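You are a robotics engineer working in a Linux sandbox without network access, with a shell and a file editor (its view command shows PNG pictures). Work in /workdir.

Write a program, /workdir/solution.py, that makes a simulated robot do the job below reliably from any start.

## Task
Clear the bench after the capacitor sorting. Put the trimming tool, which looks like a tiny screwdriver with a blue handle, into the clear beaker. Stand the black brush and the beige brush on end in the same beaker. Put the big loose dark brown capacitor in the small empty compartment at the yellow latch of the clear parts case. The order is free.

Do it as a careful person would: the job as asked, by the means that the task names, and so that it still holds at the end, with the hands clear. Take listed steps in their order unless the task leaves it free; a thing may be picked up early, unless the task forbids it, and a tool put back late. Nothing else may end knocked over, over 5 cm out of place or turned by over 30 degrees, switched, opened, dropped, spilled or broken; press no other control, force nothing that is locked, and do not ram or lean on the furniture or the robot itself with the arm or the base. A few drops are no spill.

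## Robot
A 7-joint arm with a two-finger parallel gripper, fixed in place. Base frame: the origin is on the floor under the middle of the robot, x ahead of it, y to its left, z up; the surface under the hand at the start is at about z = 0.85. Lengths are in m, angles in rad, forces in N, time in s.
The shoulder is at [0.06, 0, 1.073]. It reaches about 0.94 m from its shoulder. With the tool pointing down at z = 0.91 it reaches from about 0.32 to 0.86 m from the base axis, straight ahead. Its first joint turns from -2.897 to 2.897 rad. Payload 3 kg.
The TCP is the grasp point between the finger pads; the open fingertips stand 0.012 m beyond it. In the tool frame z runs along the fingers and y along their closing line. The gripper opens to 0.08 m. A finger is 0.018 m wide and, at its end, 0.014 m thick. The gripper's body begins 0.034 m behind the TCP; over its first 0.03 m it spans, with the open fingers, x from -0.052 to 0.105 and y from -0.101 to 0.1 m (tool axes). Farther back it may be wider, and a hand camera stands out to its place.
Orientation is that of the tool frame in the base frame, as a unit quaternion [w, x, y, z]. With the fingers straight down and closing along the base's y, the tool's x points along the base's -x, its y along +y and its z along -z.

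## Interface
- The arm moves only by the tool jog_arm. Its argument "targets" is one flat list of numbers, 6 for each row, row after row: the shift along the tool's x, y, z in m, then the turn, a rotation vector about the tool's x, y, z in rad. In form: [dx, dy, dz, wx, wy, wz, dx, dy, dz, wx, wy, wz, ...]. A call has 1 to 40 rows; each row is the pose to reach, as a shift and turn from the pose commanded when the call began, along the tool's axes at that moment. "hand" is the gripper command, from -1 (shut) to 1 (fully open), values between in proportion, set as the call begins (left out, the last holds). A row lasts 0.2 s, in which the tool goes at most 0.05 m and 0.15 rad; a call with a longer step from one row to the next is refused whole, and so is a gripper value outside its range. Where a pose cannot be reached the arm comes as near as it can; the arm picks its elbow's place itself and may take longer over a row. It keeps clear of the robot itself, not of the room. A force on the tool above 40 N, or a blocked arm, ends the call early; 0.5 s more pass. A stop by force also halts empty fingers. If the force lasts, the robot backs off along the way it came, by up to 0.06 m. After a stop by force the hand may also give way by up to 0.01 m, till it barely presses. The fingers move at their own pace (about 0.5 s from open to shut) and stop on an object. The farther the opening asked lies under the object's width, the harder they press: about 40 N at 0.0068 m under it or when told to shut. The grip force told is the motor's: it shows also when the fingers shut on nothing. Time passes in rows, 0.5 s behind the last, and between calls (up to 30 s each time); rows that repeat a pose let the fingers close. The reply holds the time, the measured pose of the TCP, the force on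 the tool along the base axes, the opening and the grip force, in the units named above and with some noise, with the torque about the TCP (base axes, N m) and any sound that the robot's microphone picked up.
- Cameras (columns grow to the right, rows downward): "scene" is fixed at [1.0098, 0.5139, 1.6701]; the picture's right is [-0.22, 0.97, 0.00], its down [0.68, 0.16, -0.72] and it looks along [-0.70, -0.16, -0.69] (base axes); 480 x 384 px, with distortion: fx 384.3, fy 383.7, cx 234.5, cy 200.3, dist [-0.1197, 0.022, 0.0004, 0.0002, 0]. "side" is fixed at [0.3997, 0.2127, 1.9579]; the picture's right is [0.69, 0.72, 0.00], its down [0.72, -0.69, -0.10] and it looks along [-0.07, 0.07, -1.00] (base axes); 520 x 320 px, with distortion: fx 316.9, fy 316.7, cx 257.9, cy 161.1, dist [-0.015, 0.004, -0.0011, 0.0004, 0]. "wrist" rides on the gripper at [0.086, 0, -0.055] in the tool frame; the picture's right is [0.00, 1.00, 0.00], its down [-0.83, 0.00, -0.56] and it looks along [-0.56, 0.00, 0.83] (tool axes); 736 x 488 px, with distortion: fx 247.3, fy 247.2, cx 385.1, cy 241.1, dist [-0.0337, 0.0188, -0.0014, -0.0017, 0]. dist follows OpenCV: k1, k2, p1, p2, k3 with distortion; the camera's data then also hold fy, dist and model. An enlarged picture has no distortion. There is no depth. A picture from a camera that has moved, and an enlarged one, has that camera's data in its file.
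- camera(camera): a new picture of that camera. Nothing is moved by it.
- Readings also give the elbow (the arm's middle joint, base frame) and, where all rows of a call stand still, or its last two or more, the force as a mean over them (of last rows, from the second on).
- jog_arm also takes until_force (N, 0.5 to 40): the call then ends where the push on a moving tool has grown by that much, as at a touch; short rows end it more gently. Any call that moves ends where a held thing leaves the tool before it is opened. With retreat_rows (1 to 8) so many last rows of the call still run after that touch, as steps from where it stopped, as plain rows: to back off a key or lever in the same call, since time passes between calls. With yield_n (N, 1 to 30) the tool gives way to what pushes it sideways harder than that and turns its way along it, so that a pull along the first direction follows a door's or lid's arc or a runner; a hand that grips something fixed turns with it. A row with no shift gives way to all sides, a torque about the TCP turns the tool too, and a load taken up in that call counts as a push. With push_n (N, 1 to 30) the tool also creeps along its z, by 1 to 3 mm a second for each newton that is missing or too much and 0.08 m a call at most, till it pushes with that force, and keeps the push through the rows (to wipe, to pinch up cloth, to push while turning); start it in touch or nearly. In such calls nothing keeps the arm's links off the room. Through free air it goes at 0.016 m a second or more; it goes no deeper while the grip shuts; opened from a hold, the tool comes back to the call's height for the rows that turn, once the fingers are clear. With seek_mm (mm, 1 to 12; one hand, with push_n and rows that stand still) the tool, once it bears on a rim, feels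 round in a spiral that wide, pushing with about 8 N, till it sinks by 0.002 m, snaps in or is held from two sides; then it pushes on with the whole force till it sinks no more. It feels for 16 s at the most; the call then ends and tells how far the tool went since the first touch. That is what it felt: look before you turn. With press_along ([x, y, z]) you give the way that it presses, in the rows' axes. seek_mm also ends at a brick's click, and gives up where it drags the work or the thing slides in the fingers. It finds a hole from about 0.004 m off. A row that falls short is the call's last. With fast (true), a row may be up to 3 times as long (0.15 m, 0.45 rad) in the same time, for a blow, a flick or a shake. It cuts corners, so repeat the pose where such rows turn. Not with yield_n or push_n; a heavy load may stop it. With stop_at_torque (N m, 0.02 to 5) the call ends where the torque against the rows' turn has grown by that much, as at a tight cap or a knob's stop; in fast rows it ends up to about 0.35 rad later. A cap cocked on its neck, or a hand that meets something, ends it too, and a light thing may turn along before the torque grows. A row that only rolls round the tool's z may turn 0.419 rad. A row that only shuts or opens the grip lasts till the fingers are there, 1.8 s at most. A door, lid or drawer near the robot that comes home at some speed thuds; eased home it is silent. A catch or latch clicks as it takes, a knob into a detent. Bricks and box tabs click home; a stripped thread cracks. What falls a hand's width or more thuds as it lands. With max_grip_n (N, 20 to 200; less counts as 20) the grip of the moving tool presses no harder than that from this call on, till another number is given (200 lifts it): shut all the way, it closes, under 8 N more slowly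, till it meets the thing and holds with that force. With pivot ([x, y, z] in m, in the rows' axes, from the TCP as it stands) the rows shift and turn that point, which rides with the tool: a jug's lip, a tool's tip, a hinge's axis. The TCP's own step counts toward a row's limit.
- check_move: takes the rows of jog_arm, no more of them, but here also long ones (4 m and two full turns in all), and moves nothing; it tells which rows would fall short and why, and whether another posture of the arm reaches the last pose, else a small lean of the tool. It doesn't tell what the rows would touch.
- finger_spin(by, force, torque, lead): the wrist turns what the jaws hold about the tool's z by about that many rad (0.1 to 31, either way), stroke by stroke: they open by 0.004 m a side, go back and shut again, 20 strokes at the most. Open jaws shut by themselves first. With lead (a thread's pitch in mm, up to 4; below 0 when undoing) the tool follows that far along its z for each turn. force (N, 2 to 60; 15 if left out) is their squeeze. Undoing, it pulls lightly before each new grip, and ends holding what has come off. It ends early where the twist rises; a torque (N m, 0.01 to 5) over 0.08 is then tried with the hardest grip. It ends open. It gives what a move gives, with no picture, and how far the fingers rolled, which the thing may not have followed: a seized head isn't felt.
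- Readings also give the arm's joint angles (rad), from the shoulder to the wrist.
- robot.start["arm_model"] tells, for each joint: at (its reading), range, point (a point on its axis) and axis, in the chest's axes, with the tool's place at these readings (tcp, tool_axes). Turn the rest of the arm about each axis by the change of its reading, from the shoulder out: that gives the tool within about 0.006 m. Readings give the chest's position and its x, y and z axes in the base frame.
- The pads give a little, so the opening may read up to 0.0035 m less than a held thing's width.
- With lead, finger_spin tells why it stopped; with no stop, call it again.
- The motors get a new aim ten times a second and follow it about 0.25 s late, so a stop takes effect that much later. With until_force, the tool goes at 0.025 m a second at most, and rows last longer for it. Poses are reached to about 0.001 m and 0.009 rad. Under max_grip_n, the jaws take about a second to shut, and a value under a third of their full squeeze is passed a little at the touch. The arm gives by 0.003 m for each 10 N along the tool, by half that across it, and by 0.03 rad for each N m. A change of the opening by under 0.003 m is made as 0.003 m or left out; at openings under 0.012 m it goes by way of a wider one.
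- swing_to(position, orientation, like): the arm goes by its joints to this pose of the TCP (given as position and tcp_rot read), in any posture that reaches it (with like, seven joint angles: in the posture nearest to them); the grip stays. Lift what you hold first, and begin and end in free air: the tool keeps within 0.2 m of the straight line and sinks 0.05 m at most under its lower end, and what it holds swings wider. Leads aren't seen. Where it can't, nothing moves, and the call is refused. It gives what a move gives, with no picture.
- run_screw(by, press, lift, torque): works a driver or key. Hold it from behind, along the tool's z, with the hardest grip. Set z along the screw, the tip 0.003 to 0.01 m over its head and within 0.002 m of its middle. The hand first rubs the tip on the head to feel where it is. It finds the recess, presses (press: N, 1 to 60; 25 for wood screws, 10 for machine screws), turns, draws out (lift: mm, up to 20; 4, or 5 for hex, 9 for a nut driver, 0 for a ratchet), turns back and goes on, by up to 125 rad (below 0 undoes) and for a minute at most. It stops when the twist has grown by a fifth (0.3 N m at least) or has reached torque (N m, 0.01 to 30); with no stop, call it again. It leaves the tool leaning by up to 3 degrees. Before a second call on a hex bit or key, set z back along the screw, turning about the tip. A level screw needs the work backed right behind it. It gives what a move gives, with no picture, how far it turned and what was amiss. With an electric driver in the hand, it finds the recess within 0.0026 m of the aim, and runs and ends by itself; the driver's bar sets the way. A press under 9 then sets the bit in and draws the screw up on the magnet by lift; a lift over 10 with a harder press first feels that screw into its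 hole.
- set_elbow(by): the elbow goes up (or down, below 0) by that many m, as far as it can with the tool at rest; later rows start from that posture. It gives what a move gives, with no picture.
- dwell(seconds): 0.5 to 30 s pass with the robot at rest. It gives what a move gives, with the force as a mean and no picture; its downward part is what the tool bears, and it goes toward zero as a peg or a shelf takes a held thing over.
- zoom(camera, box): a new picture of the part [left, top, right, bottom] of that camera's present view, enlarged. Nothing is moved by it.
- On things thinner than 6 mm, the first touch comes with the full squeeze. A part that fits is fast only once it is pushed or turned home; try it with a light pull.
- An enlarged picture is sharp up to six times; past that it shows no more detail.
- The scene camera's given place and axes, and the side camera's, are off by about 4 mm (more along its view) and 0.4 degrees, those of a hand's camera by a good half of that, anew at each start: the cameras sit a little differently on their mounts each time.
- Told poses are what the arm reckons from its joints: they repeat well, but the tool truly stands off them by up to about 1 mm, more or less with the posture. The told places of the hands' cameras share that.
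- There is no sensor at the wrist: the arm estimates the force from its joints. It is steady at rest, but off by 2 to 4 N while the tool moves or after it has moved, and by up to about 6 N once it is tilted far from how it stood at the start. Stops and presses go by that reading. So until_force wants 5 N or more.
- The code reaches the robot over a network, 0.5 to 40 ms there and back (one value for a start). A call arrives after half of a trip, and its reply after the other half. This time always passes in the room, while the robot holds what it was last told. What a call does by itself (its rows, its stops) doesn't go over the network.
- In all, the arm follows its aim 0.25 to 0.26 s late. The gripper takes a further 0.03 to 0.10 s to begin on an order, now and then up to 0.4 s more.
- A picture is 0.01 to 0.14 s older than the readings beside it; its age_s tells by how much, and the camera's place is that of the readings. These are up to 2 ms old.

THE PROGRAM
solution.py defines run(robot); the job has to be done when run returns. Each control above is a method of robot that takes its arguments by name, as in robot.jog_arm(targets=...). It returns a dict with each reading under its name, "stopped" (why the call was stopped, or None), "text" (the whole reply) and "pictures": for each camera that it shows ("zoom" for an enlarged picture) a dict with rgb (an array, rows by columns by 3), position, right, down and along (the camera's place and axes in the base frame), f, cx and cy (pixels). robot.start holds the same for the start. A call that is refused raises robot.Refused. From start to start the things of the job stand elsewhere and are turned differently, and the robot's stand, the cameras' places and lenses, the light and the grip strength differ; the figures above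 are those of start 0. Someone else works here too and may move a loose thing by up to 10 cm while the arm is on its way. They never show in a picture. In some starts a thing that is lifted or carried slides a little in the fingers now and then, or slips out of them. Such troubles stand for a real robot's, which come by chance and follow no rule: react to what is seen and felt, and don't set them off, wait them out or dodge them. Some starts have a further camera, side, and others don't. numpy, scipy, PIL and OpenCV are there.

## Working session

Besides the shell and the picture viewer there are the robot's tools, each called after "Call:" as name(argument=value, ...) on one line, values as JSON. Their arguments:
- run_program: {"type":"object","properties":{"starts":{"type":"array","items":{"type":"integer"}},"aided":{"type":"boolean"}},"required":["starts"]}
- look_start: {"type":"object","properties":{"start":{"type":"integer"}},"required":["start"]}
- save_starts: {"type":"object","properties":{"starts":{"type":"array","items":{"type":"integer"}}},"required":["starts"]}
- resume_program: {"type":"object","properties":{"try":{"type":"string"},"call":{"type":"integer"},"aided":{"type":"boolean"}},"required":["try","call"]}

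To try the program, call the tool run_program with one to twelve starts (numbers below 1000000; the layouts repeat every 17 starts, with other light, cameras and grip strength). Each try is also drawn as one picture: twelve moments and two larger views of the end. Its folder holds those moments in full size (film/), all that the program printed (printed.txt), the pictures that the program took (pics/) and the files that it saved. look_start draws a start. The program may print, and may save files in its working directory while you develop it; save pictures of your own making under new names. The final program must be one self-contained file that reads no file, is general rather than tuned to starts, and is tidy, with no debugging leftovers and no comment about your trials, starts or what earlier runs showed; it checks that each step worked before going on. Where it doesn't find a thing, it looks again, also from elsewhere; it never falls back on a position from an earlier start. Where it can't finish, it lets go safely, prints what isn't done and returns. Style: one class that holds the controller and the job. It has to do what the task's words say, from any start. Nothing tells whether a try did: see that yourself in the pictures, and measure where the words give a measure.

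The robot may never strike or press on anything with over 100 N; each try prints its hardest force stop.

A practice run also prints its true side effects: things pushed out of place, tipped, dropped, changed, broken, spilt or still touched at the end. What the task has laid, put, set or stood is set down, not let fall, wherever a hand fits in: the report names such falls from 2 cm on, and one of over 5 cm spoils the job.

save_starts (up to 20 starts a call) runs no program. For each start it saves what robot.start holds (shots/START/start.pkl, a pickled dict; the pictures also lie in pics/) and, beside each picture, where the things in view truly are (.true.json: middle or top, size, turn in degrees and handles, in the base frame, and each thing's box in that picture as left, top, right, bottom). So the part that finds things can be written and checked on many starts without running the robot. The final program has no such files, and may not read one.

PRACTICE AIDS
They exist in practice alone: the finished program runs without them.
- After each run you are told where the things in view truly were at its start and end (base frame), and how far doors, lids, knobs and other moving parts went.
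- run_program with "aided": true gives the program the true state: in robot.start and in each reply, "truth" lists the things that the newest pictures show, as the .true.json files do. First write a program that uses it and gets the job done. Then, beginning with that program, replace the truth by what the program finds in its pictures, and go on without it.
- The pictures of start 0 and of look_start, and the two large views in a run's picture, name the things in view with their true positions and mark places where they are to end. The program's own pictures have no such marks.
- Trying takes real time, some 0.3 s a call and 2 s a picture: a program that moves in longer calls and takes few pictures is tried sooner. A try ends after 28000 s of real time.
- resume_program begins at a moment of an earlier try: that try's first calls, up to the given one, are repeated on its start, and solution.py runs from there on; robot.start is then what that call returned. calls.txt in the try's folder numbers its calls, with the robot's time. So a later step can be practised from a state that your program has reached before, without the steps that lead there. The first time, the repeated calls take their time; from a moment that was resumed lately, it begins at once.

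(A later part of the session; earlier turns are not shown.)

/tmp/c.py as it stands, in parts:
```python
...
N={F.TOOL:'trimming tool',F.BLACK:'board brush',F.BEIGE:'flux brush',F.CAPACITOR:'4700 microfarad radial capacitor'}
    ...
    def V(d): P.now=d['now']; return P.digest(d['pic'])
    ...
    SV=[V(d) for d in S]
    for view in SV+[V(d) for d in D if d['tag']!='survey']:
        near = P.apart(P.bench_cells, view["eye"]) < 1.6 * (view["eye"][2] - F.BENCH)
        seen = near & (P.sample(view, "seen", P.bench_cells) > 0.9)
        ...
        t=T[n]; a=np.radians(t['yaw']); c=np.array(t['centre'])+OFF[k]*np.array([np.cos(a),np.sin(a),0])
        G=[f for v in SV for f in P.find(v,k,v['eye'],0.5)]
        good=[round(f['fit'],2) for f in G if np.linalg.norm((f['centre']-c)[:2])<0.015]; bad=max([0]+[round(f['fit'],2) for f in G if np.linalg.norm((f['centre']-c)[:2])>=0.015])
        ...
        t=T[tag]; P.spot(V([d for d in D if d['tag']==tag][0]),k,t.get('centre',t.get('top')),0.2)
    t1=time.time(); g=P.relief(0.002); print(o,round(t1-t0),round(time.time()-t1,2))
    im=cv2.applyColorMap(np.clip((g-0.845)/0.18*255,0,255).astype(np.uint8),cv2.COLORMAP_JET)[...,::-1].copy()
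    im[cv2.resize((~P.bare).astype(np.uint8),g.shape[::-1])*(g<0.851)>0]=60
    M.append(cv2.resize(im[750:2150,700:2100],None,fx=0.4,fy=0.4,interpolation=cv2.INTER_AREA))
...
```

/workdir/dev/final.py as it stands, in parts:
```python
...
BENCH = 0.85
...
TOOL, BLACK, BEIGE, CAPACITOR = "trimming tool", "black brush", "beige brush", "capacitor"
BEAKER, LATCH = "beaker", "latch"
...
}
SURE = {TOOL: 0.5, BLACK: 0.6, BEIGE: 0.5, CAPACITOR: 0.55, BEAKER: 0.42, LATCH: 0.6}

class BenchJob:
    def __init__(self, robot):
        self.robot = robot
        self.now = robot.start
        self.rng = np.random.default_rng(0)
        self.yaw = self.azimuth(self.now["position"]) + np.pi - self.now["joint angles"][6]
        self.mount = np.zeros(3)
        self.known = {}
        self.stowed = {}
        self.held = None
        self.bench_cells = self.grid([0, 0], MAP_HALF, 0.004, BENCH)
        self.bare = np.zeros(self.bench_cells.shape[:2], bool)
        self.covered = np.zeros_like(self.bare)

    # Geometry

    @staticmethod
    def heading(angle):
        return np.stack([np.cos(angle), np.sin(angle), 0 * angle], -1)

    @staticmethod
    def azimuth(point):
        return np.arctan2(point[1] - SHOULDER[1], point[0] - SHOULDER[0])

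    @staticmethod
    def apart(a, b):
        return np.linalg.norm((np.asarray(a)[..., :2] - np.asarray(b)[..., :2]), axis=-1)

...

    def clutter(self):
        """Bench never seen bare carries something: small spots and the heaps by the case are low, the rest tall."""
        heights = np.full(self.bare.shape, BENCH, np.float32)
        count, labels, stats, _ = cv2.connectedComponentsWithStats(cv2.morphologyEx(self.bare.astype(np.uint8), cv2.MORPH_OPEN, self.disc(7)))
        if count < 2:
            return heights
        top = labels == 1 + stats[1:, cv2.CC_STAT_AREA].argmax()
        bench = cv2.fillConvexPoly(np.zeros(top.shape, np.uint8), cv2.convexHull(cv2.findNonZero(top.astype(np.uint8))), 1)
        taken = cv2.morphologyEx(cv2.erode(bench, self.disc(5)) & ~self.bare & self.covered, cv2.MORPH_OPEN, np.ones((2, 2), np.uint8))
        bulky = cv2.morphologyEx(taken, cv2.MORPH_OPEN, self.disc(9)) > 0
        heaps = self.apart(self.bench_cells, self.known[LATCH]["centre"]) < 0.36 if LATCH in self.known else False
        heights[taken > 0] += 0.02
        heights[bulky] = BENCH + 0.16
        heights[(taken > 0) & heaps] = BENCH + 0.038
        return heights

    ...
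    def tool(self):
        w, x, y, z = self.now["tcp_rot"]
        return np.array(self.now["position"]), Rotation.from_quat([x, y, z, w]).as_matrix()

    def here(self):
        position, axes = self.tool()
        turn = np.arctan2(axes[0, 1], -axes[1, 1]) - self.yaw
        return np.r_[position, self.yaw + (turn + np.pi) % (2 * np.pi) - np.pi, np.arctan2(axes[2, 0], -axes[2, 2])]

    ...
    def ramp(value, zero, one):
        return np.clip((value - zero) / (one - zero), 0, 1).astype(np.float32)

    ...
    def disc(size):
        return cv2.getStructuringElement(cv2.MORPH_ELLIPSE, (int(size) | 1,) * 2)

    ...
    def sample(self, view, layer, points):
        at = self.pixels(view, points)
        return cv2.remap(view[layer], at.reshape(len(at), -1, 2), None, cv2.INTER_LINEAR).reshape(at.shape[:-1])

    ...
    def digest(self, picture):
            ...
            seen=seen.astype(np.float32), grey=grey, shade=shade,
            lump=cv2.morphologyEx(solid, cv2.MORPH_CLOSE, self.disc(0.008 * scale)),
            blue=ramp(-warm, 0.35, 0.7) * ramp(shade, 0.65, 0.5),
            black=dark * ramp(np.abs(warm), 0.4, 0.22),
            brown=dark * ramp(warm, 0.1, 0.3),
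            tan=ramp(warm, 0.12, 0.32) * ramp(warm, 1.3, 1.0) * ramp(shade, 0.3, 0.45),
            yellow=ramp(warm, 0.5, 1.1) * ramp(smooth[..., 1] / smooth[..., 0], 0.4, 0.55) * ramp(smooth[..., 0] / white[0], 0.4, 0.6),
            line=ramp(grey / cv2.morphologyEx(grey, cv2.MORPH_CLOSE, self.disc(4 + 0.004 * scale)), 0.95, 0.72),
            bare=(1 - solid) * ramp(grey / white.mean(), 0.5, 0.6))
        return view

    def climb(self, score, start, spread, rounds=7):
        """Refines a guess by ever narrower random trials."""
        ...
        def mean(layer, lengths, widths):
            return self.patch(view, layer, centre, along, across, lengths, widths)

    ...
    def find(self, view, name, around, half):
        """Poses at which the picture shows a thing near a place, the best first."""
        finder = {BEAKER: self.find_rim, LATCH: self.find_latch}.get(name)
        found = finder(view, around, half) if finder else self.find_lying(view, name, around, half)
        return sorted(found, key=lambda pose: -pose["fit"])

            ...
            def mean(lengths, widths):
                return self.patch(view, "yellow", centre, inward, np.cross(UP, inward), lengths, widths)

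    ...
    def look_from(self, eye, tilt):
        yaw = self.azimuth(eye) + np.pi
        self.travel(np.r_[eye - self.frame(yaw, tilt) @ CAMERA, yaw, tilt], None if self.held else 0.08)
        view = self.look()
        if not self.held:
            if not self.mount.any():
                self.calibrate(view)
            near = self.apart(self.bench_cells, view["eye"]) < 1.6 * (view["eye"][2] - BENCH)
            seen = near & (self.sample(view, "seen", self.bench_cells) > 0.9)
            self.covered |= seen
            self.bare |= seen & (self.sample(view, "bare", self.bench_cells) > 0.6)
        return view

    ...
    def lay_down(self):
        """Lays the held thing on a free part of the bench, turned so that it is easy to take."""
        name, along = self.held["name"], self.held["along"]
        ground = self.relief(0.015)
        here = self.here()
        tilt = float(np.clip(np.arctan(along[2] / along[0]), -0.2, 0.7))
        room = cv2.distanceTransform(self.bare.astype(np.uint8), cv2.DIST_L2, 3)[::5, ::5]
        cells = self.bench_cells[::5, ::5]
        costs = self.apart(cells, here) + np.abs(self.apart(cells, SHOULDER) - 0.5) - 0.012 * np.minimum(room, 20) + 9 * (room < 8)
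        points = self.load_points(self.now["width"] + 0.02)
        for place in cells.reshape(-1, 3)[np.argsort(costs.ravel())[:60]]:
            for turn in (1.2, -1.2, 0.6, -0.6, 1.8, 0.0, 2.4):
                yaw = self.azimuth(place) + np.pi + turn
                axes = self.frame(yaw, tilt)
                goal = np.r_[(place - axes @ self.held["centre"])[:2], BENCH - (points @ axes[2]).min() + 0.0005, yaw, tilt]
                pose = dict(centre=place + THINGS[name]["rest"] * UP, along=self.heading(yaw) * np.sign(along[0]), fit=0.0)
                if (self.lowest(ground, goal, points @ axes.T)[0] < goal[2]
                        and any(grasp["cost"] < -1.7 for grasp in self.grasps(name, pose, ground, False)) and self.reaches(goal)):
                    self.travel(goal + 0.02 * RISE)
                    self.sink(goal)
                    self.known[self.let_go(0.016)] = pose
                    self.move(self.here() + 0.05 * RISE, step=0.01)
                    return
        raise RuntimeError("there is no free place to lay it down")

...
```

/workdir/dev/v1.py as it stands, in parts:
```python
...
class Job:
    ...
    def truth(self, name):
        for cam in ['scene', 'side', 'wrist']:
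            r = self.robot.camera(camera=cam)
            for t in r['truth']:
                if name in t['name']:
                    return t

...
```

View /tmp/a.png

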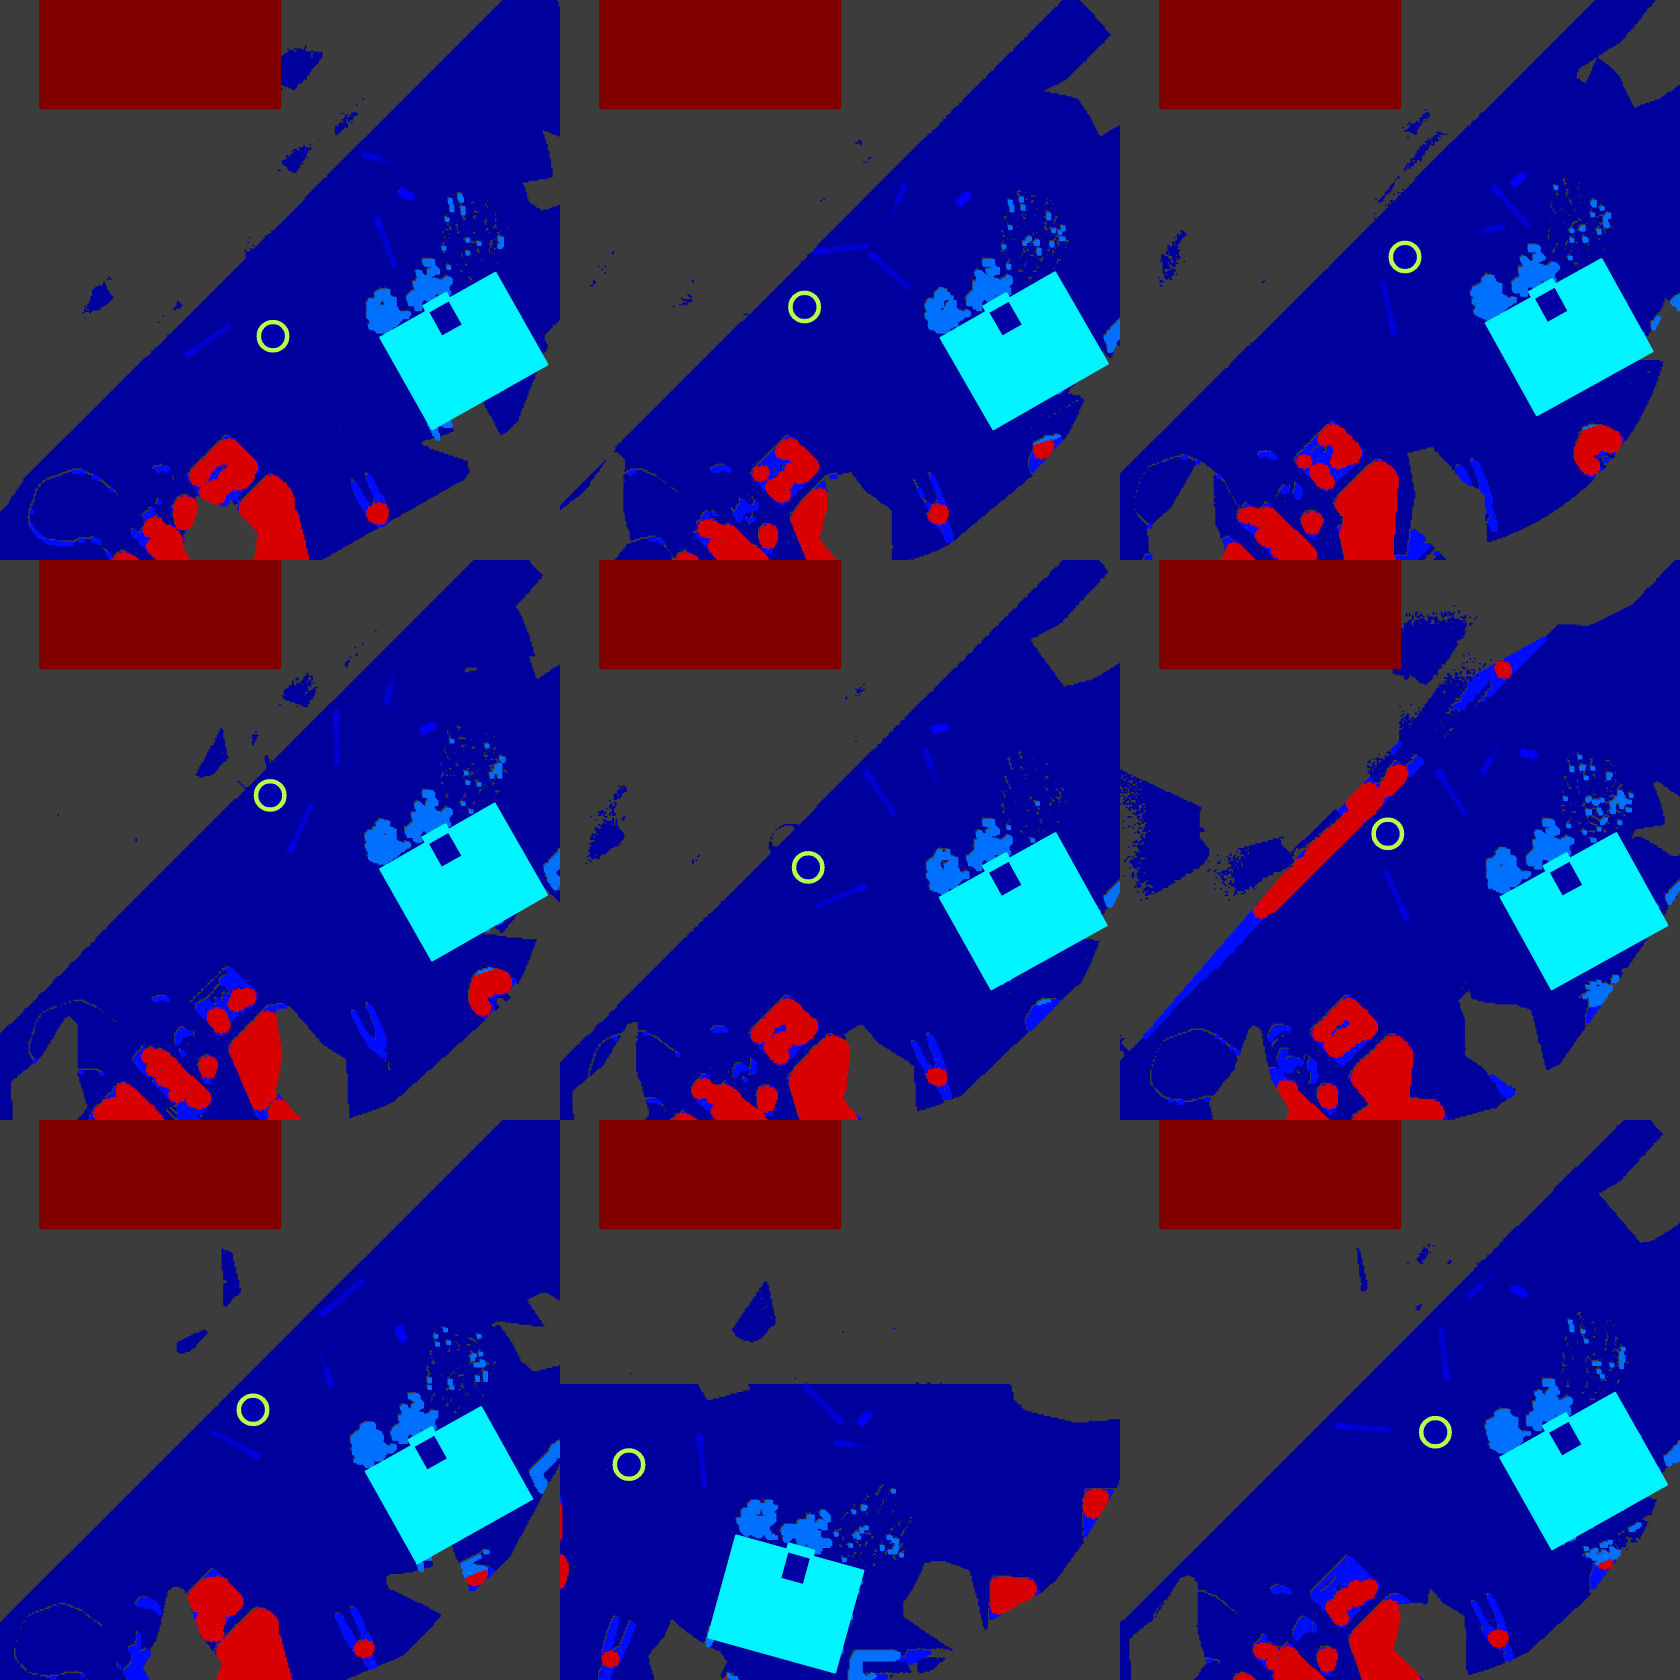

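```bash
cd /workdir; python3 - <<'E'
s=open('dev/final.py').read()
s=s.replace('''            bare=(1 - solid) * ramp(grey / white.mean(), 0.5, 0.6))''','''            bare=(1 - cv2.morphologyEx(ramp(shade, 0.8, 0.6) * 0.99 + solid, cv2.MORPH_CLOSE, self.disc(0.016 * scale)) > 0.5) * grey / white.mean())''')
s=s.replace('''        self.bare = np.zeros(self.bench_cells.shape[:2], bool)
        self.covered = np.zeros_like(self.bare)
''','''        self.bareness = np.full(self.bench_cells.shape[:2], -1.0, np.float32)
''')
old=s[s.index('    def clutter(self):'):s.index('    @staticmethod\n    def lowest')]
new='''    def bench_top(self):
        """Mask of the bench's top: the hull of the largest bright, plain area."""
        bright = cv2.morphologyEx((self.bareness > 0.78).astype(np.uint8), cv2.MORPH_OPEN, self.disc(7))
        outlines = cv2.findContours(bright, cv2.RETR_EXTERNAL, cv2.CHAIN_APPROX_SIMPLE)[0]
        top = np.zeros_like(bright)
        return cv2.fillConvexPoly(top, cv2.convexHull(max(outlines, key=cv2.contourArea)), 1) if outlines else top

    def clutter(self):
        """Bench never seen bare carries something: small spots and the heaps by the case are low, the rest tall."""
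        taken = cv2.erode(self.bench_top(), self.disc(5)) & (self.bareness >= 0) & (self.bareness < 0.5)
        taken = cv2.morphologyEx(taken, cv2.MORPH_OPEN, self.disc(3))
        heights = np.float32(BENCH + 0.02 * taken)
        heights[cv2.morphologyEx(taken, cv2.MORPH_OPEN, self.disc(11)) > 0] = BENCH + 0.16
        if LATCH in self.known:
            heights[(taken > 0) & (self.apart(self.bench_cells, self.known[LATCH]["centre"]) < 0.36)] = BENCH + 0.038
        return heights

    def chart(self, view):
        near = self.apart(self.bench_cells, view["eye"]) < 1.6 * (view["eye"][2] - BENCH)
        seen = near & (self.sample(view, "seen", self.bench_cells) > 0.9)
        self.bareness[seen] = np.maximum(self.bareness, self.sample(view, "bare", self.bench_cells))[seen]

'''
s=s.replace(old,new)
old=s[s.index('            near = self.apart(self.bench_cells, view["eye"]) < 1.6 * (view["eye"][2] - BENCH)\n            seen = near'):s.index('        return view\n\n    def look_at')]
s=s.replace(old,'            self.chart(view)\n')
s=s.replace('cv2.distanceTransform(self.bare.astype(np.uint8), cv2.DIST_L2, 3)','cv2.distanceTransform(self.bench_top() & (self.bareness > 0.5), cv2.DIST_L2, 3)')
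s=s.replace("(1 - cv2.morphologyEx(ramp(shade, 0.8, 0.6) * 0.99 + solid, cv2.MORPH_CLOSE, self.disc(0.016 * scale)) > 0.5) * grey / white.mean()","(cv2.morphologyEx(solid, cv2.MORPH_CLOSE, self.disc(0.016 * scale)) < 0.3) * grey / white.mean()")
s=s.replace("CAPACITOR: 0.55, BEAKER","CAPACITOR: 0.62, BEAKER").replace("SURE = {TOOL: 0.5, BLACK: 0.6,","SURE = {TOOL: 0.55, BLACK: 0.62,")
open('dev/final.py','w').write(s)
c=open('/tmp/c.py').read()
a=c.index('        near = P.apart'); b=c.index('    t0=time')
c=c[:a]+'        P.chart(view)\n'+c[b:]
c=c.replace("[V(d) for d in D if d['tag']!='survey']","[V(d) for d in D if d['tag'] in N.values()]").replace('(~P.bare)','(P.bench_top()==0)').replace("print(o,","print(o[:3],").replace("for v in SV for f in","for v in [] for f in")
open('/tmp/c.py','w').write(c)
E
python3 /tmp/c.py
```

```text
17  1 0.04
18  1 0.03
19  1 0.03
20  1 0.02
21  1 0.02
22  1 0.02
23  1 0.02
24  1 0.02
25  1 0.02
```

View /tmp/a.png

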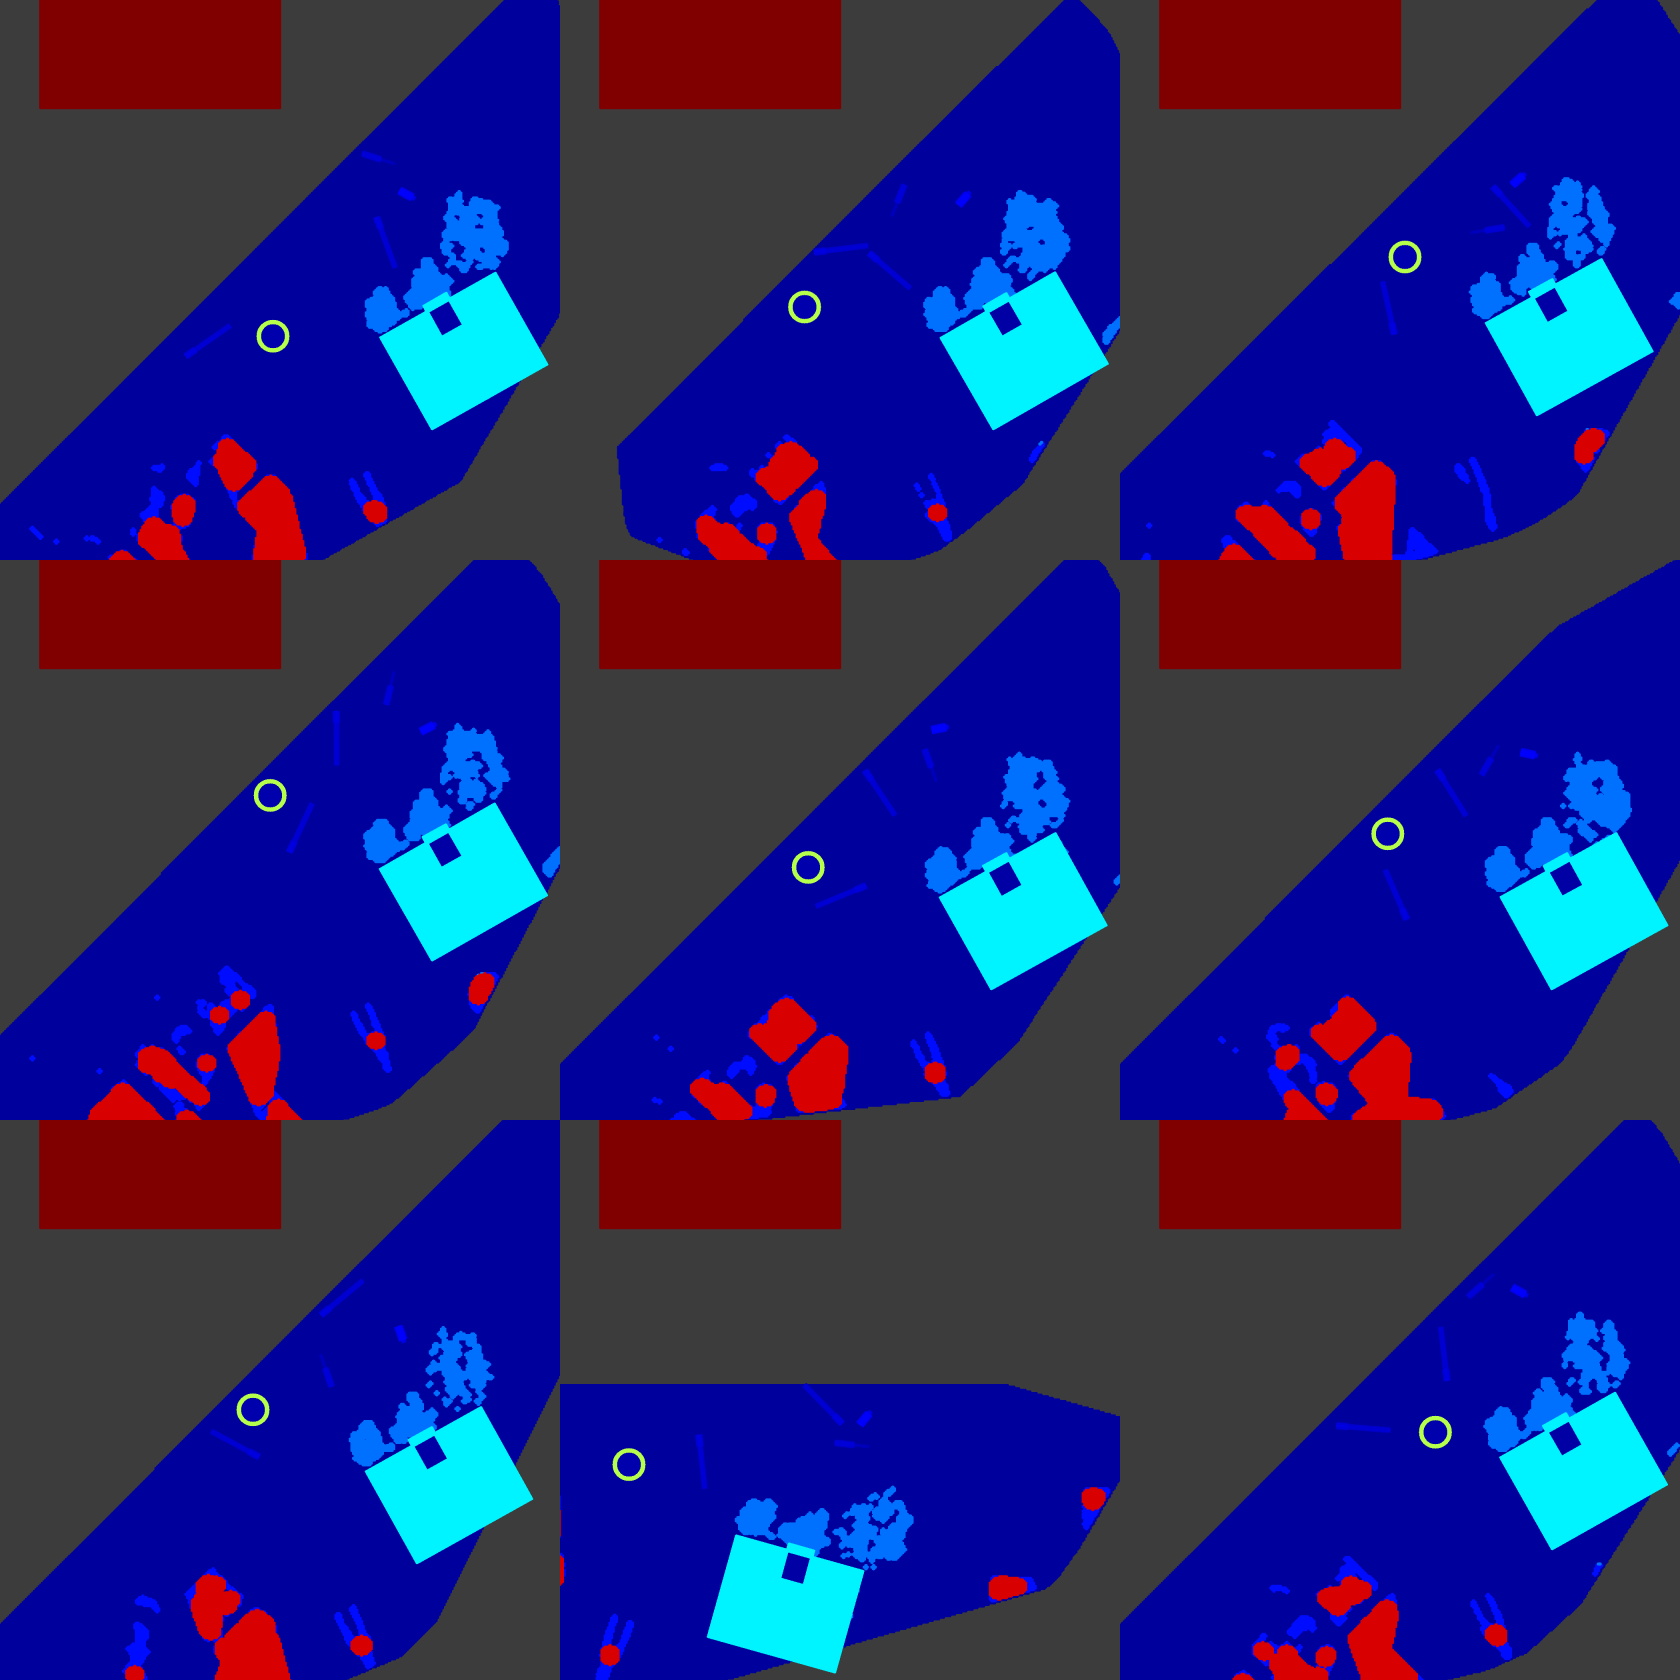

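```bash
cd /workdir; df -h . | tail -1; cat > dev/debug.py <<'E'


import pickle, traceback, time, sys
TRUE = {TOOL: ('trimming tool', -0.018), BLACK: ('board brush', -0.0135), BEIGE: ('flux brush', -0.0135),
        CAPACITOR: ('4700 microfarad radial capacitor', -0.0035), BEAKER: ('lab beaker', 0.002), LATCH: ('empty latch compartment', 0)}
EXTRA = False

class Spy:
    def __init__(self, robot, job): self.r, self.j, self.start, self.Refused, self.n = robot, job, robot.start, robot.Refused, 0
    def __getattr__(self, name):
        def call(**kw):
            self.n += 1
            r = getattr(self.r, name)(**kw)
            if name == 'check_move' and 'would fall short' in r: self.j.log('   short:', str(r['would fall short'])[:200])
            if name == 'camera' or name == 'zoom':
                self.j.truth = {t['name']: t for t in r.get('truth', [])}
                pic = list(r['pictures'].values())[0]
                self.j.data.append(dict(n=self.n, tag=sys._getframe(3).f_code.co_name, pic={k: v for k, v in pic.items() if k != 'rgb'},
                    now={k: v for k, v in self.j.now.items() if k not in ('pictures', 'truth', 'text')}, truth=self.j.truth,
                    state=pickle.dumps(dict(held=self.j.held, known=self.j.known, stowed=self.j.stowed, mount=self.j.mount))))
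            elif r.get('stopped'): self.j.log('   STOP', name, r['stopped'][:160], r.get('position'), r.get('force'), r.get('width'))
            if name == 'jog_arm' and r.get('sound'): self.j.log('   SOUND', r.get('sound'))
            return r
        return call

class Debug(BenchJob):
    def __init__(self, robot):
        self.file = open('log.txt', 'w'); self.data = []; self.truth = {}
        super().__init__(Spy(robot, self))
    def log(self, *a):
        a = [np.round(x, 3).tolist() if isinstance(x, (np.ndarray, float, np.floating)) else x for x in a]
        print(f"{self.robot.n:3d} {self.now['time_s']:5.0f}", *a, file=self.file, flush=True)
    def true(self, name):
        t = self.truth.get(TRUE[name][0])
        if t is None: return None
        a = np.radians(t['yaw'])
        if name == LATCH: return np.array(t['top']) - 0.035 * self.heading(a + np.pi / 2), t
        return np.array(t['centre']) + TRUE[name][1] * self.heading(a), t
    def inhand(self):
        r = self.true(self.held['name'])
        if r:
            p, R = self.tool(); h = self.held; off = TRUE[h['name']][1]
            c = h['centre'] - off * h['along']; al = R @ h['along']
            self.log('   inhand err mm', np.round(((np.array(r[1]['centre']) - p) @ R - c) * 1000, 1), 'true tilt', r[1]['tilt'], 'yaw', r[1]['yaw'], 'est', int(round(np.degrees(np.arcsin(abs(al[2]))))), int(round(np.degrees(np.arctan2(al[1], al[0])))), 'w', self.now['width'], 'z', p[2])
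    def look(self):
        v = super().look()
        if self.held: self.inhand()
        return v
    def move(self, *a, **k):
        r = super().move(*a, **k)
        if self.held and EXTRA:
            self.robot.camera(camera='wrist'); self.inhand()
        return r
    def spot(self, view, name, around, half):
        old = self.known.get(name)
        ok = super().spot(view, name, around, half)
        r = self.true(name); k = self.known.get(name)
        if ok: self.log(' spot', name, round(k['fit'], 2), 'err', np.round((k['centre'] - r[0])[:2] * 1000, 1) if r else None, 'moved', int(self.apart(old['centre'], k['centre']) * 1000) if old else None)
        else: self.log(' NOSPOT', name, [round(f['fit'], 2) for f in self.find(view, name, around, half)], 'around', np.asarray(around), 'true', r and (r[1].get('centre'), r[1].get('tilt')))
        return ok
    def survey(self, *a, **k):
        r = super().survey(*a, **k)
        self.log('survey', {n: [round(p['fit'], 2) for p in v[:3]] for n, v in r.items()}, self.mount * 1000)
        return r
    def choose_grasp(self, name, *a, **k):
        g = super().choose_grasp(name, *a, **k)
        self.log('GRASP', name, a, g and (np.round(g['goal'], 3).tolist(), g['grip'], g['width'], round(g['cost'], 2)))
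        return g
    def placements(self, *a, **k):
        r = super().placements(*a, **k)
        self.log(' place', [(round(p['goal'][3], 2), round(p['goal'][4], 2), round(p['gap'] * 1000, 1), round(p['cost'] * 1000)) for p in r[:4]], np.round((r[0]['goal'][:3] - a[0]) * 1000) if r else None)
        return r
    def sink(self, goal, *a, **k):
        r = super().sink(goal, *a, **k)
        self.log(' sink', goal, 'short', round(r * 1000, 1), 'q', np.round(self.now['joint angles'], 1), 'F', self.now['force'])
        return r
    def grip(self, width):
        super().grip(width); self.log(' grip', self.now['width'], self.now['grasp_force'], self.now['force'])
    def inspect_beaker(self, *a, **k):
        r = super().inspect_beaker(*a, **k)
        for n, p in self.stowed.items():
            t = self.true(n)
            if n != CAPACITOR: self.log(' standing', n, round(p['fit'], 2), 'err', t and np.round((p['centre'] - TRUE[n][1] * p['along'] - t[1]['centre']) * 1000), 'lean', int(np.degrees(np.arccos(abs(p['along'][2])))), 'true tilt', t and t[1]['tilt'])
        return r
    def lay_down(self, *a, **k):
        self.log('LAY DOWN'); return super().lay_down(*a, **k)
    def recover(self, *a, **k):
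        self.log('RECOVER', repr(sys.exc_info()[1])[:300], self.here()); return super().recover(*a, **k)

def run(robot):
    job = Debug(robot); t = time.process_time()
    try: job.run()
    except Exception:
        job.log(traceback.format_exc()); print(traceback.format_exc()[-600:])
    job.log('END cpu', time.process_time() - t)
    pickle.dump(dict(data=job.data, bareness=job.bareness), open('data.pkl', 'wb'))
E
cat > dev/build.sh <<'E'
#!/bin/bash
cd /workdir
if [ "$1" = clean ]; then cp dev/final.py solution.py; else cat dev/final.py dev/debug.py > solution.py; fi
[ "$1" = extra ] && sed -i 's/^EXTRA = False/EXTRA = True/' solution.py
python3 -m py_compile solution.py && rm -rf __pycache__
E
chmod +x dev/build.sh; dev/build.sh extra; echo ok
```

```text
/dev/vda        252G  1.7G   80G   3% /
ok
```

Call:
run_program(starts=[26,27], aided=true)

```text
start 26: the program ran to its end; ended at 190 s after 153 calls; force stops 0; side effects: none; picture: runs/006_start26/film.png
truly, at the start (base frame, m): trimming tool middle [0.38, 0.147, 0.854], turned -107.0 degrees; lab beaker middle [0.461, -0.042, 0.897], turned 30.0 degrees; board brush middle [0.47, 0.135, 0.855], turned 92.0 degrees; flux brush middle [0.583, -0.147, 0.855], turned -92.0 degrees; 4700 microfarad radial capacitor middle [0.397, 0.411, 0.859], turned -64.0 degrees; empty latch compartment top [0.818, 0.239, 0.852], turned -105.0 degrees; 680 microfarad radial capacitor middle [0.647, 0.139, 0.856], turned 121.0 degrees; 680 microfarad radial capacitor middle [0.661, 0.153, 0.858], turned 98.0 degrees; 680 microfarad radial capacitor middle [0.651, 0.16, 0.856], turned -95.0 degrees; 680 microfarad radial capacitor middle [0.672, 0.123, 0.859], turned 94.0 degrees;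 680 microfarad radial capacitor middle [0.684, 0.125, 0.86], turned 96.0 degrees; 680 microfarad radial capacitor middle [0.676, 0.149, 0.856], turned 97.0 degrees; 680 microfarad radial capacitor middle [0.667, 0.168, 0.856], turned -82.0 degrees; 680 microfarad radial capacitor middle [0.691, 0.138, 0.86], turned 128.0 degrees; 680 microfarad radial capacitor middle [0.69, 0.089, 0.856], turned -150.0 degrees; 680 microfarad radial capacitor middle [0.691, 0.149, 0.859], turned -134.0 degrees
truly, at the end (base frame, m): trimming tool middle [0.454, -0.031, 0.893], turned -5.0 degrees; lab beaker middle [0.462, -0.042, 0.897], turned 30.0 degrees; board brush middle [0.465, -0.034, 0.913], turned 74.0 degrees; flux brush middle [0.48, -0.032, 0.919], turned 84.0 degrees; 4700 microfarad radial capacitor middle [0.821, 0.237, 0.861], turned -106.0 degrees; empty latch compartment top [0.818, 0.239, 0.852], turned -105.0 degrees; case latch middle [0.774, 0.251, 0.907], slid to 0.0 (shut 0.012, open 0.0); film capacitor middle [0.72, 0.226, 0.861], turned 150.0 degrees; dipped capacitor middle [0.801, 0.188, 0.876], turned -66.0 degrees; film capacitor middle [0.74, 0.247, 0.861], turned -180.0 degrees; film capacitor middle [0.72, 0.256, 0.861], turned -109.0 degrees; dipped capacitor middle [0.8, 0.195, 0.872], turned -111.0 degrees; bead capacitor middle [0.797, 0.182, 0.871], turned -133.0 degrees; film capacitor middle [0.724, 0.237, 0.854], turned -39.0 degrees; film capacitor middle [0.742, 0.217, 0.854], turned -42.0 degrees; film capacitor middle [0.718, 0.207, 0.854], turned 147.0 degrees
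truly, parts that move: alcohol pump dish slides from 0 (shut) to 7 (open) mm: -0 at the start, -0 to -0 on the way, -0 at the end; case latch slides from 12 (shut) to 0 (open) mm: 0 at the start, 0 to 0 on the way, 0 at the end; fan switch slides from 0 (shut) to 14 (open) mm: 0 at the start, 0 to 0 on the way, 0 at the end
brown 0.044544045
The bench is cleared.

start 27: the program ran to its end; ended at 292 s after 219 calls; force stops 0; side effects: none; picture: runs/006_start27/film.png
truly, at the start (base frame, m): trimming tool middle [0.1, 0.673, 0.854], turned -158.0 degrees; lab beaker middle [0.383, 0.184, 0.897], turned 114.0 degrees; board brush middle [0.255, 0.398, 0.855], turned 90.0 degrees; flux brush middle [0.614, 0.195, 0.855], turned 174.0 degrees; 4700 microfarad radial capacitor middle [0.071, 0.559, 0.859], turned -43.0 degrees; empty latch compartment top [0.445, 0.713, 0.852], turned -60.0 degrees
truly, at the end (base frame, m): trimming tool middle [0.369, 0.194, 0.893], turned -16.0 degrees; lab beaker middle [0.383, 0.185, 0.897], turned 114.0 degrees; board brush middle [0.377, 0.2, 0.917], turned 114.0 degrees; flux brush middle [0.374, 0.182, 0.915], turned 163.0 degrees; 4700 microfarad radial capacitor middle [0.442, 0.723, 0.861], turned -62.0 degrees; empty latch compartment top [0.445, 0.713, 0.852], turned -60.0 degrees; case latch middle [0.405, 0.689, 0.907], slid to 0.0 (shut 0.012, open 0.0); film capacitor middle [0.384, 0.633, 0.861], turned -165.0 degrees; film capacitor middle [0.363, 0.654, 0.861], turned -64.0 degrees; film capacitor middle [0.384, 0.662, 0.861], turned -135.0 degrees; dipped capacitor middle [0.469, 0.665, 0.876], turned -21.0 degrees; film capacitor middle [0.38, 0.644, 0.854], turned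 6.0 degrees; film capacitor middle [0.396, 0.618, 0.854], turned -168.0 degrees; film capacitor middle [0.355, 0.641, 0.854], turned 85.0 degrees; film capacitor middle [0.406, 0.643, 0.854], turned 3.0 degrees; film capacitor middle [0.354, 0.681, 0.861], turned 168.0 degrees
truly, parts that move: case latch slides from 12 (shut) to 0 (open) mm: 0 at the start, 0 to 0 on the way, 0 at the end; alcohol pump dish slides from 0 (shut) to 7 (open) mm: -0 at the start, -0 to -0 on the way, -0 at the end; fan switch slides from 0 (shut) to 14 (open) mm: 0 at the start, 0 to 0 on the way, 0 at the end
beige brush: it does not go in
brown 0.027763879
The bench is cleared.
```

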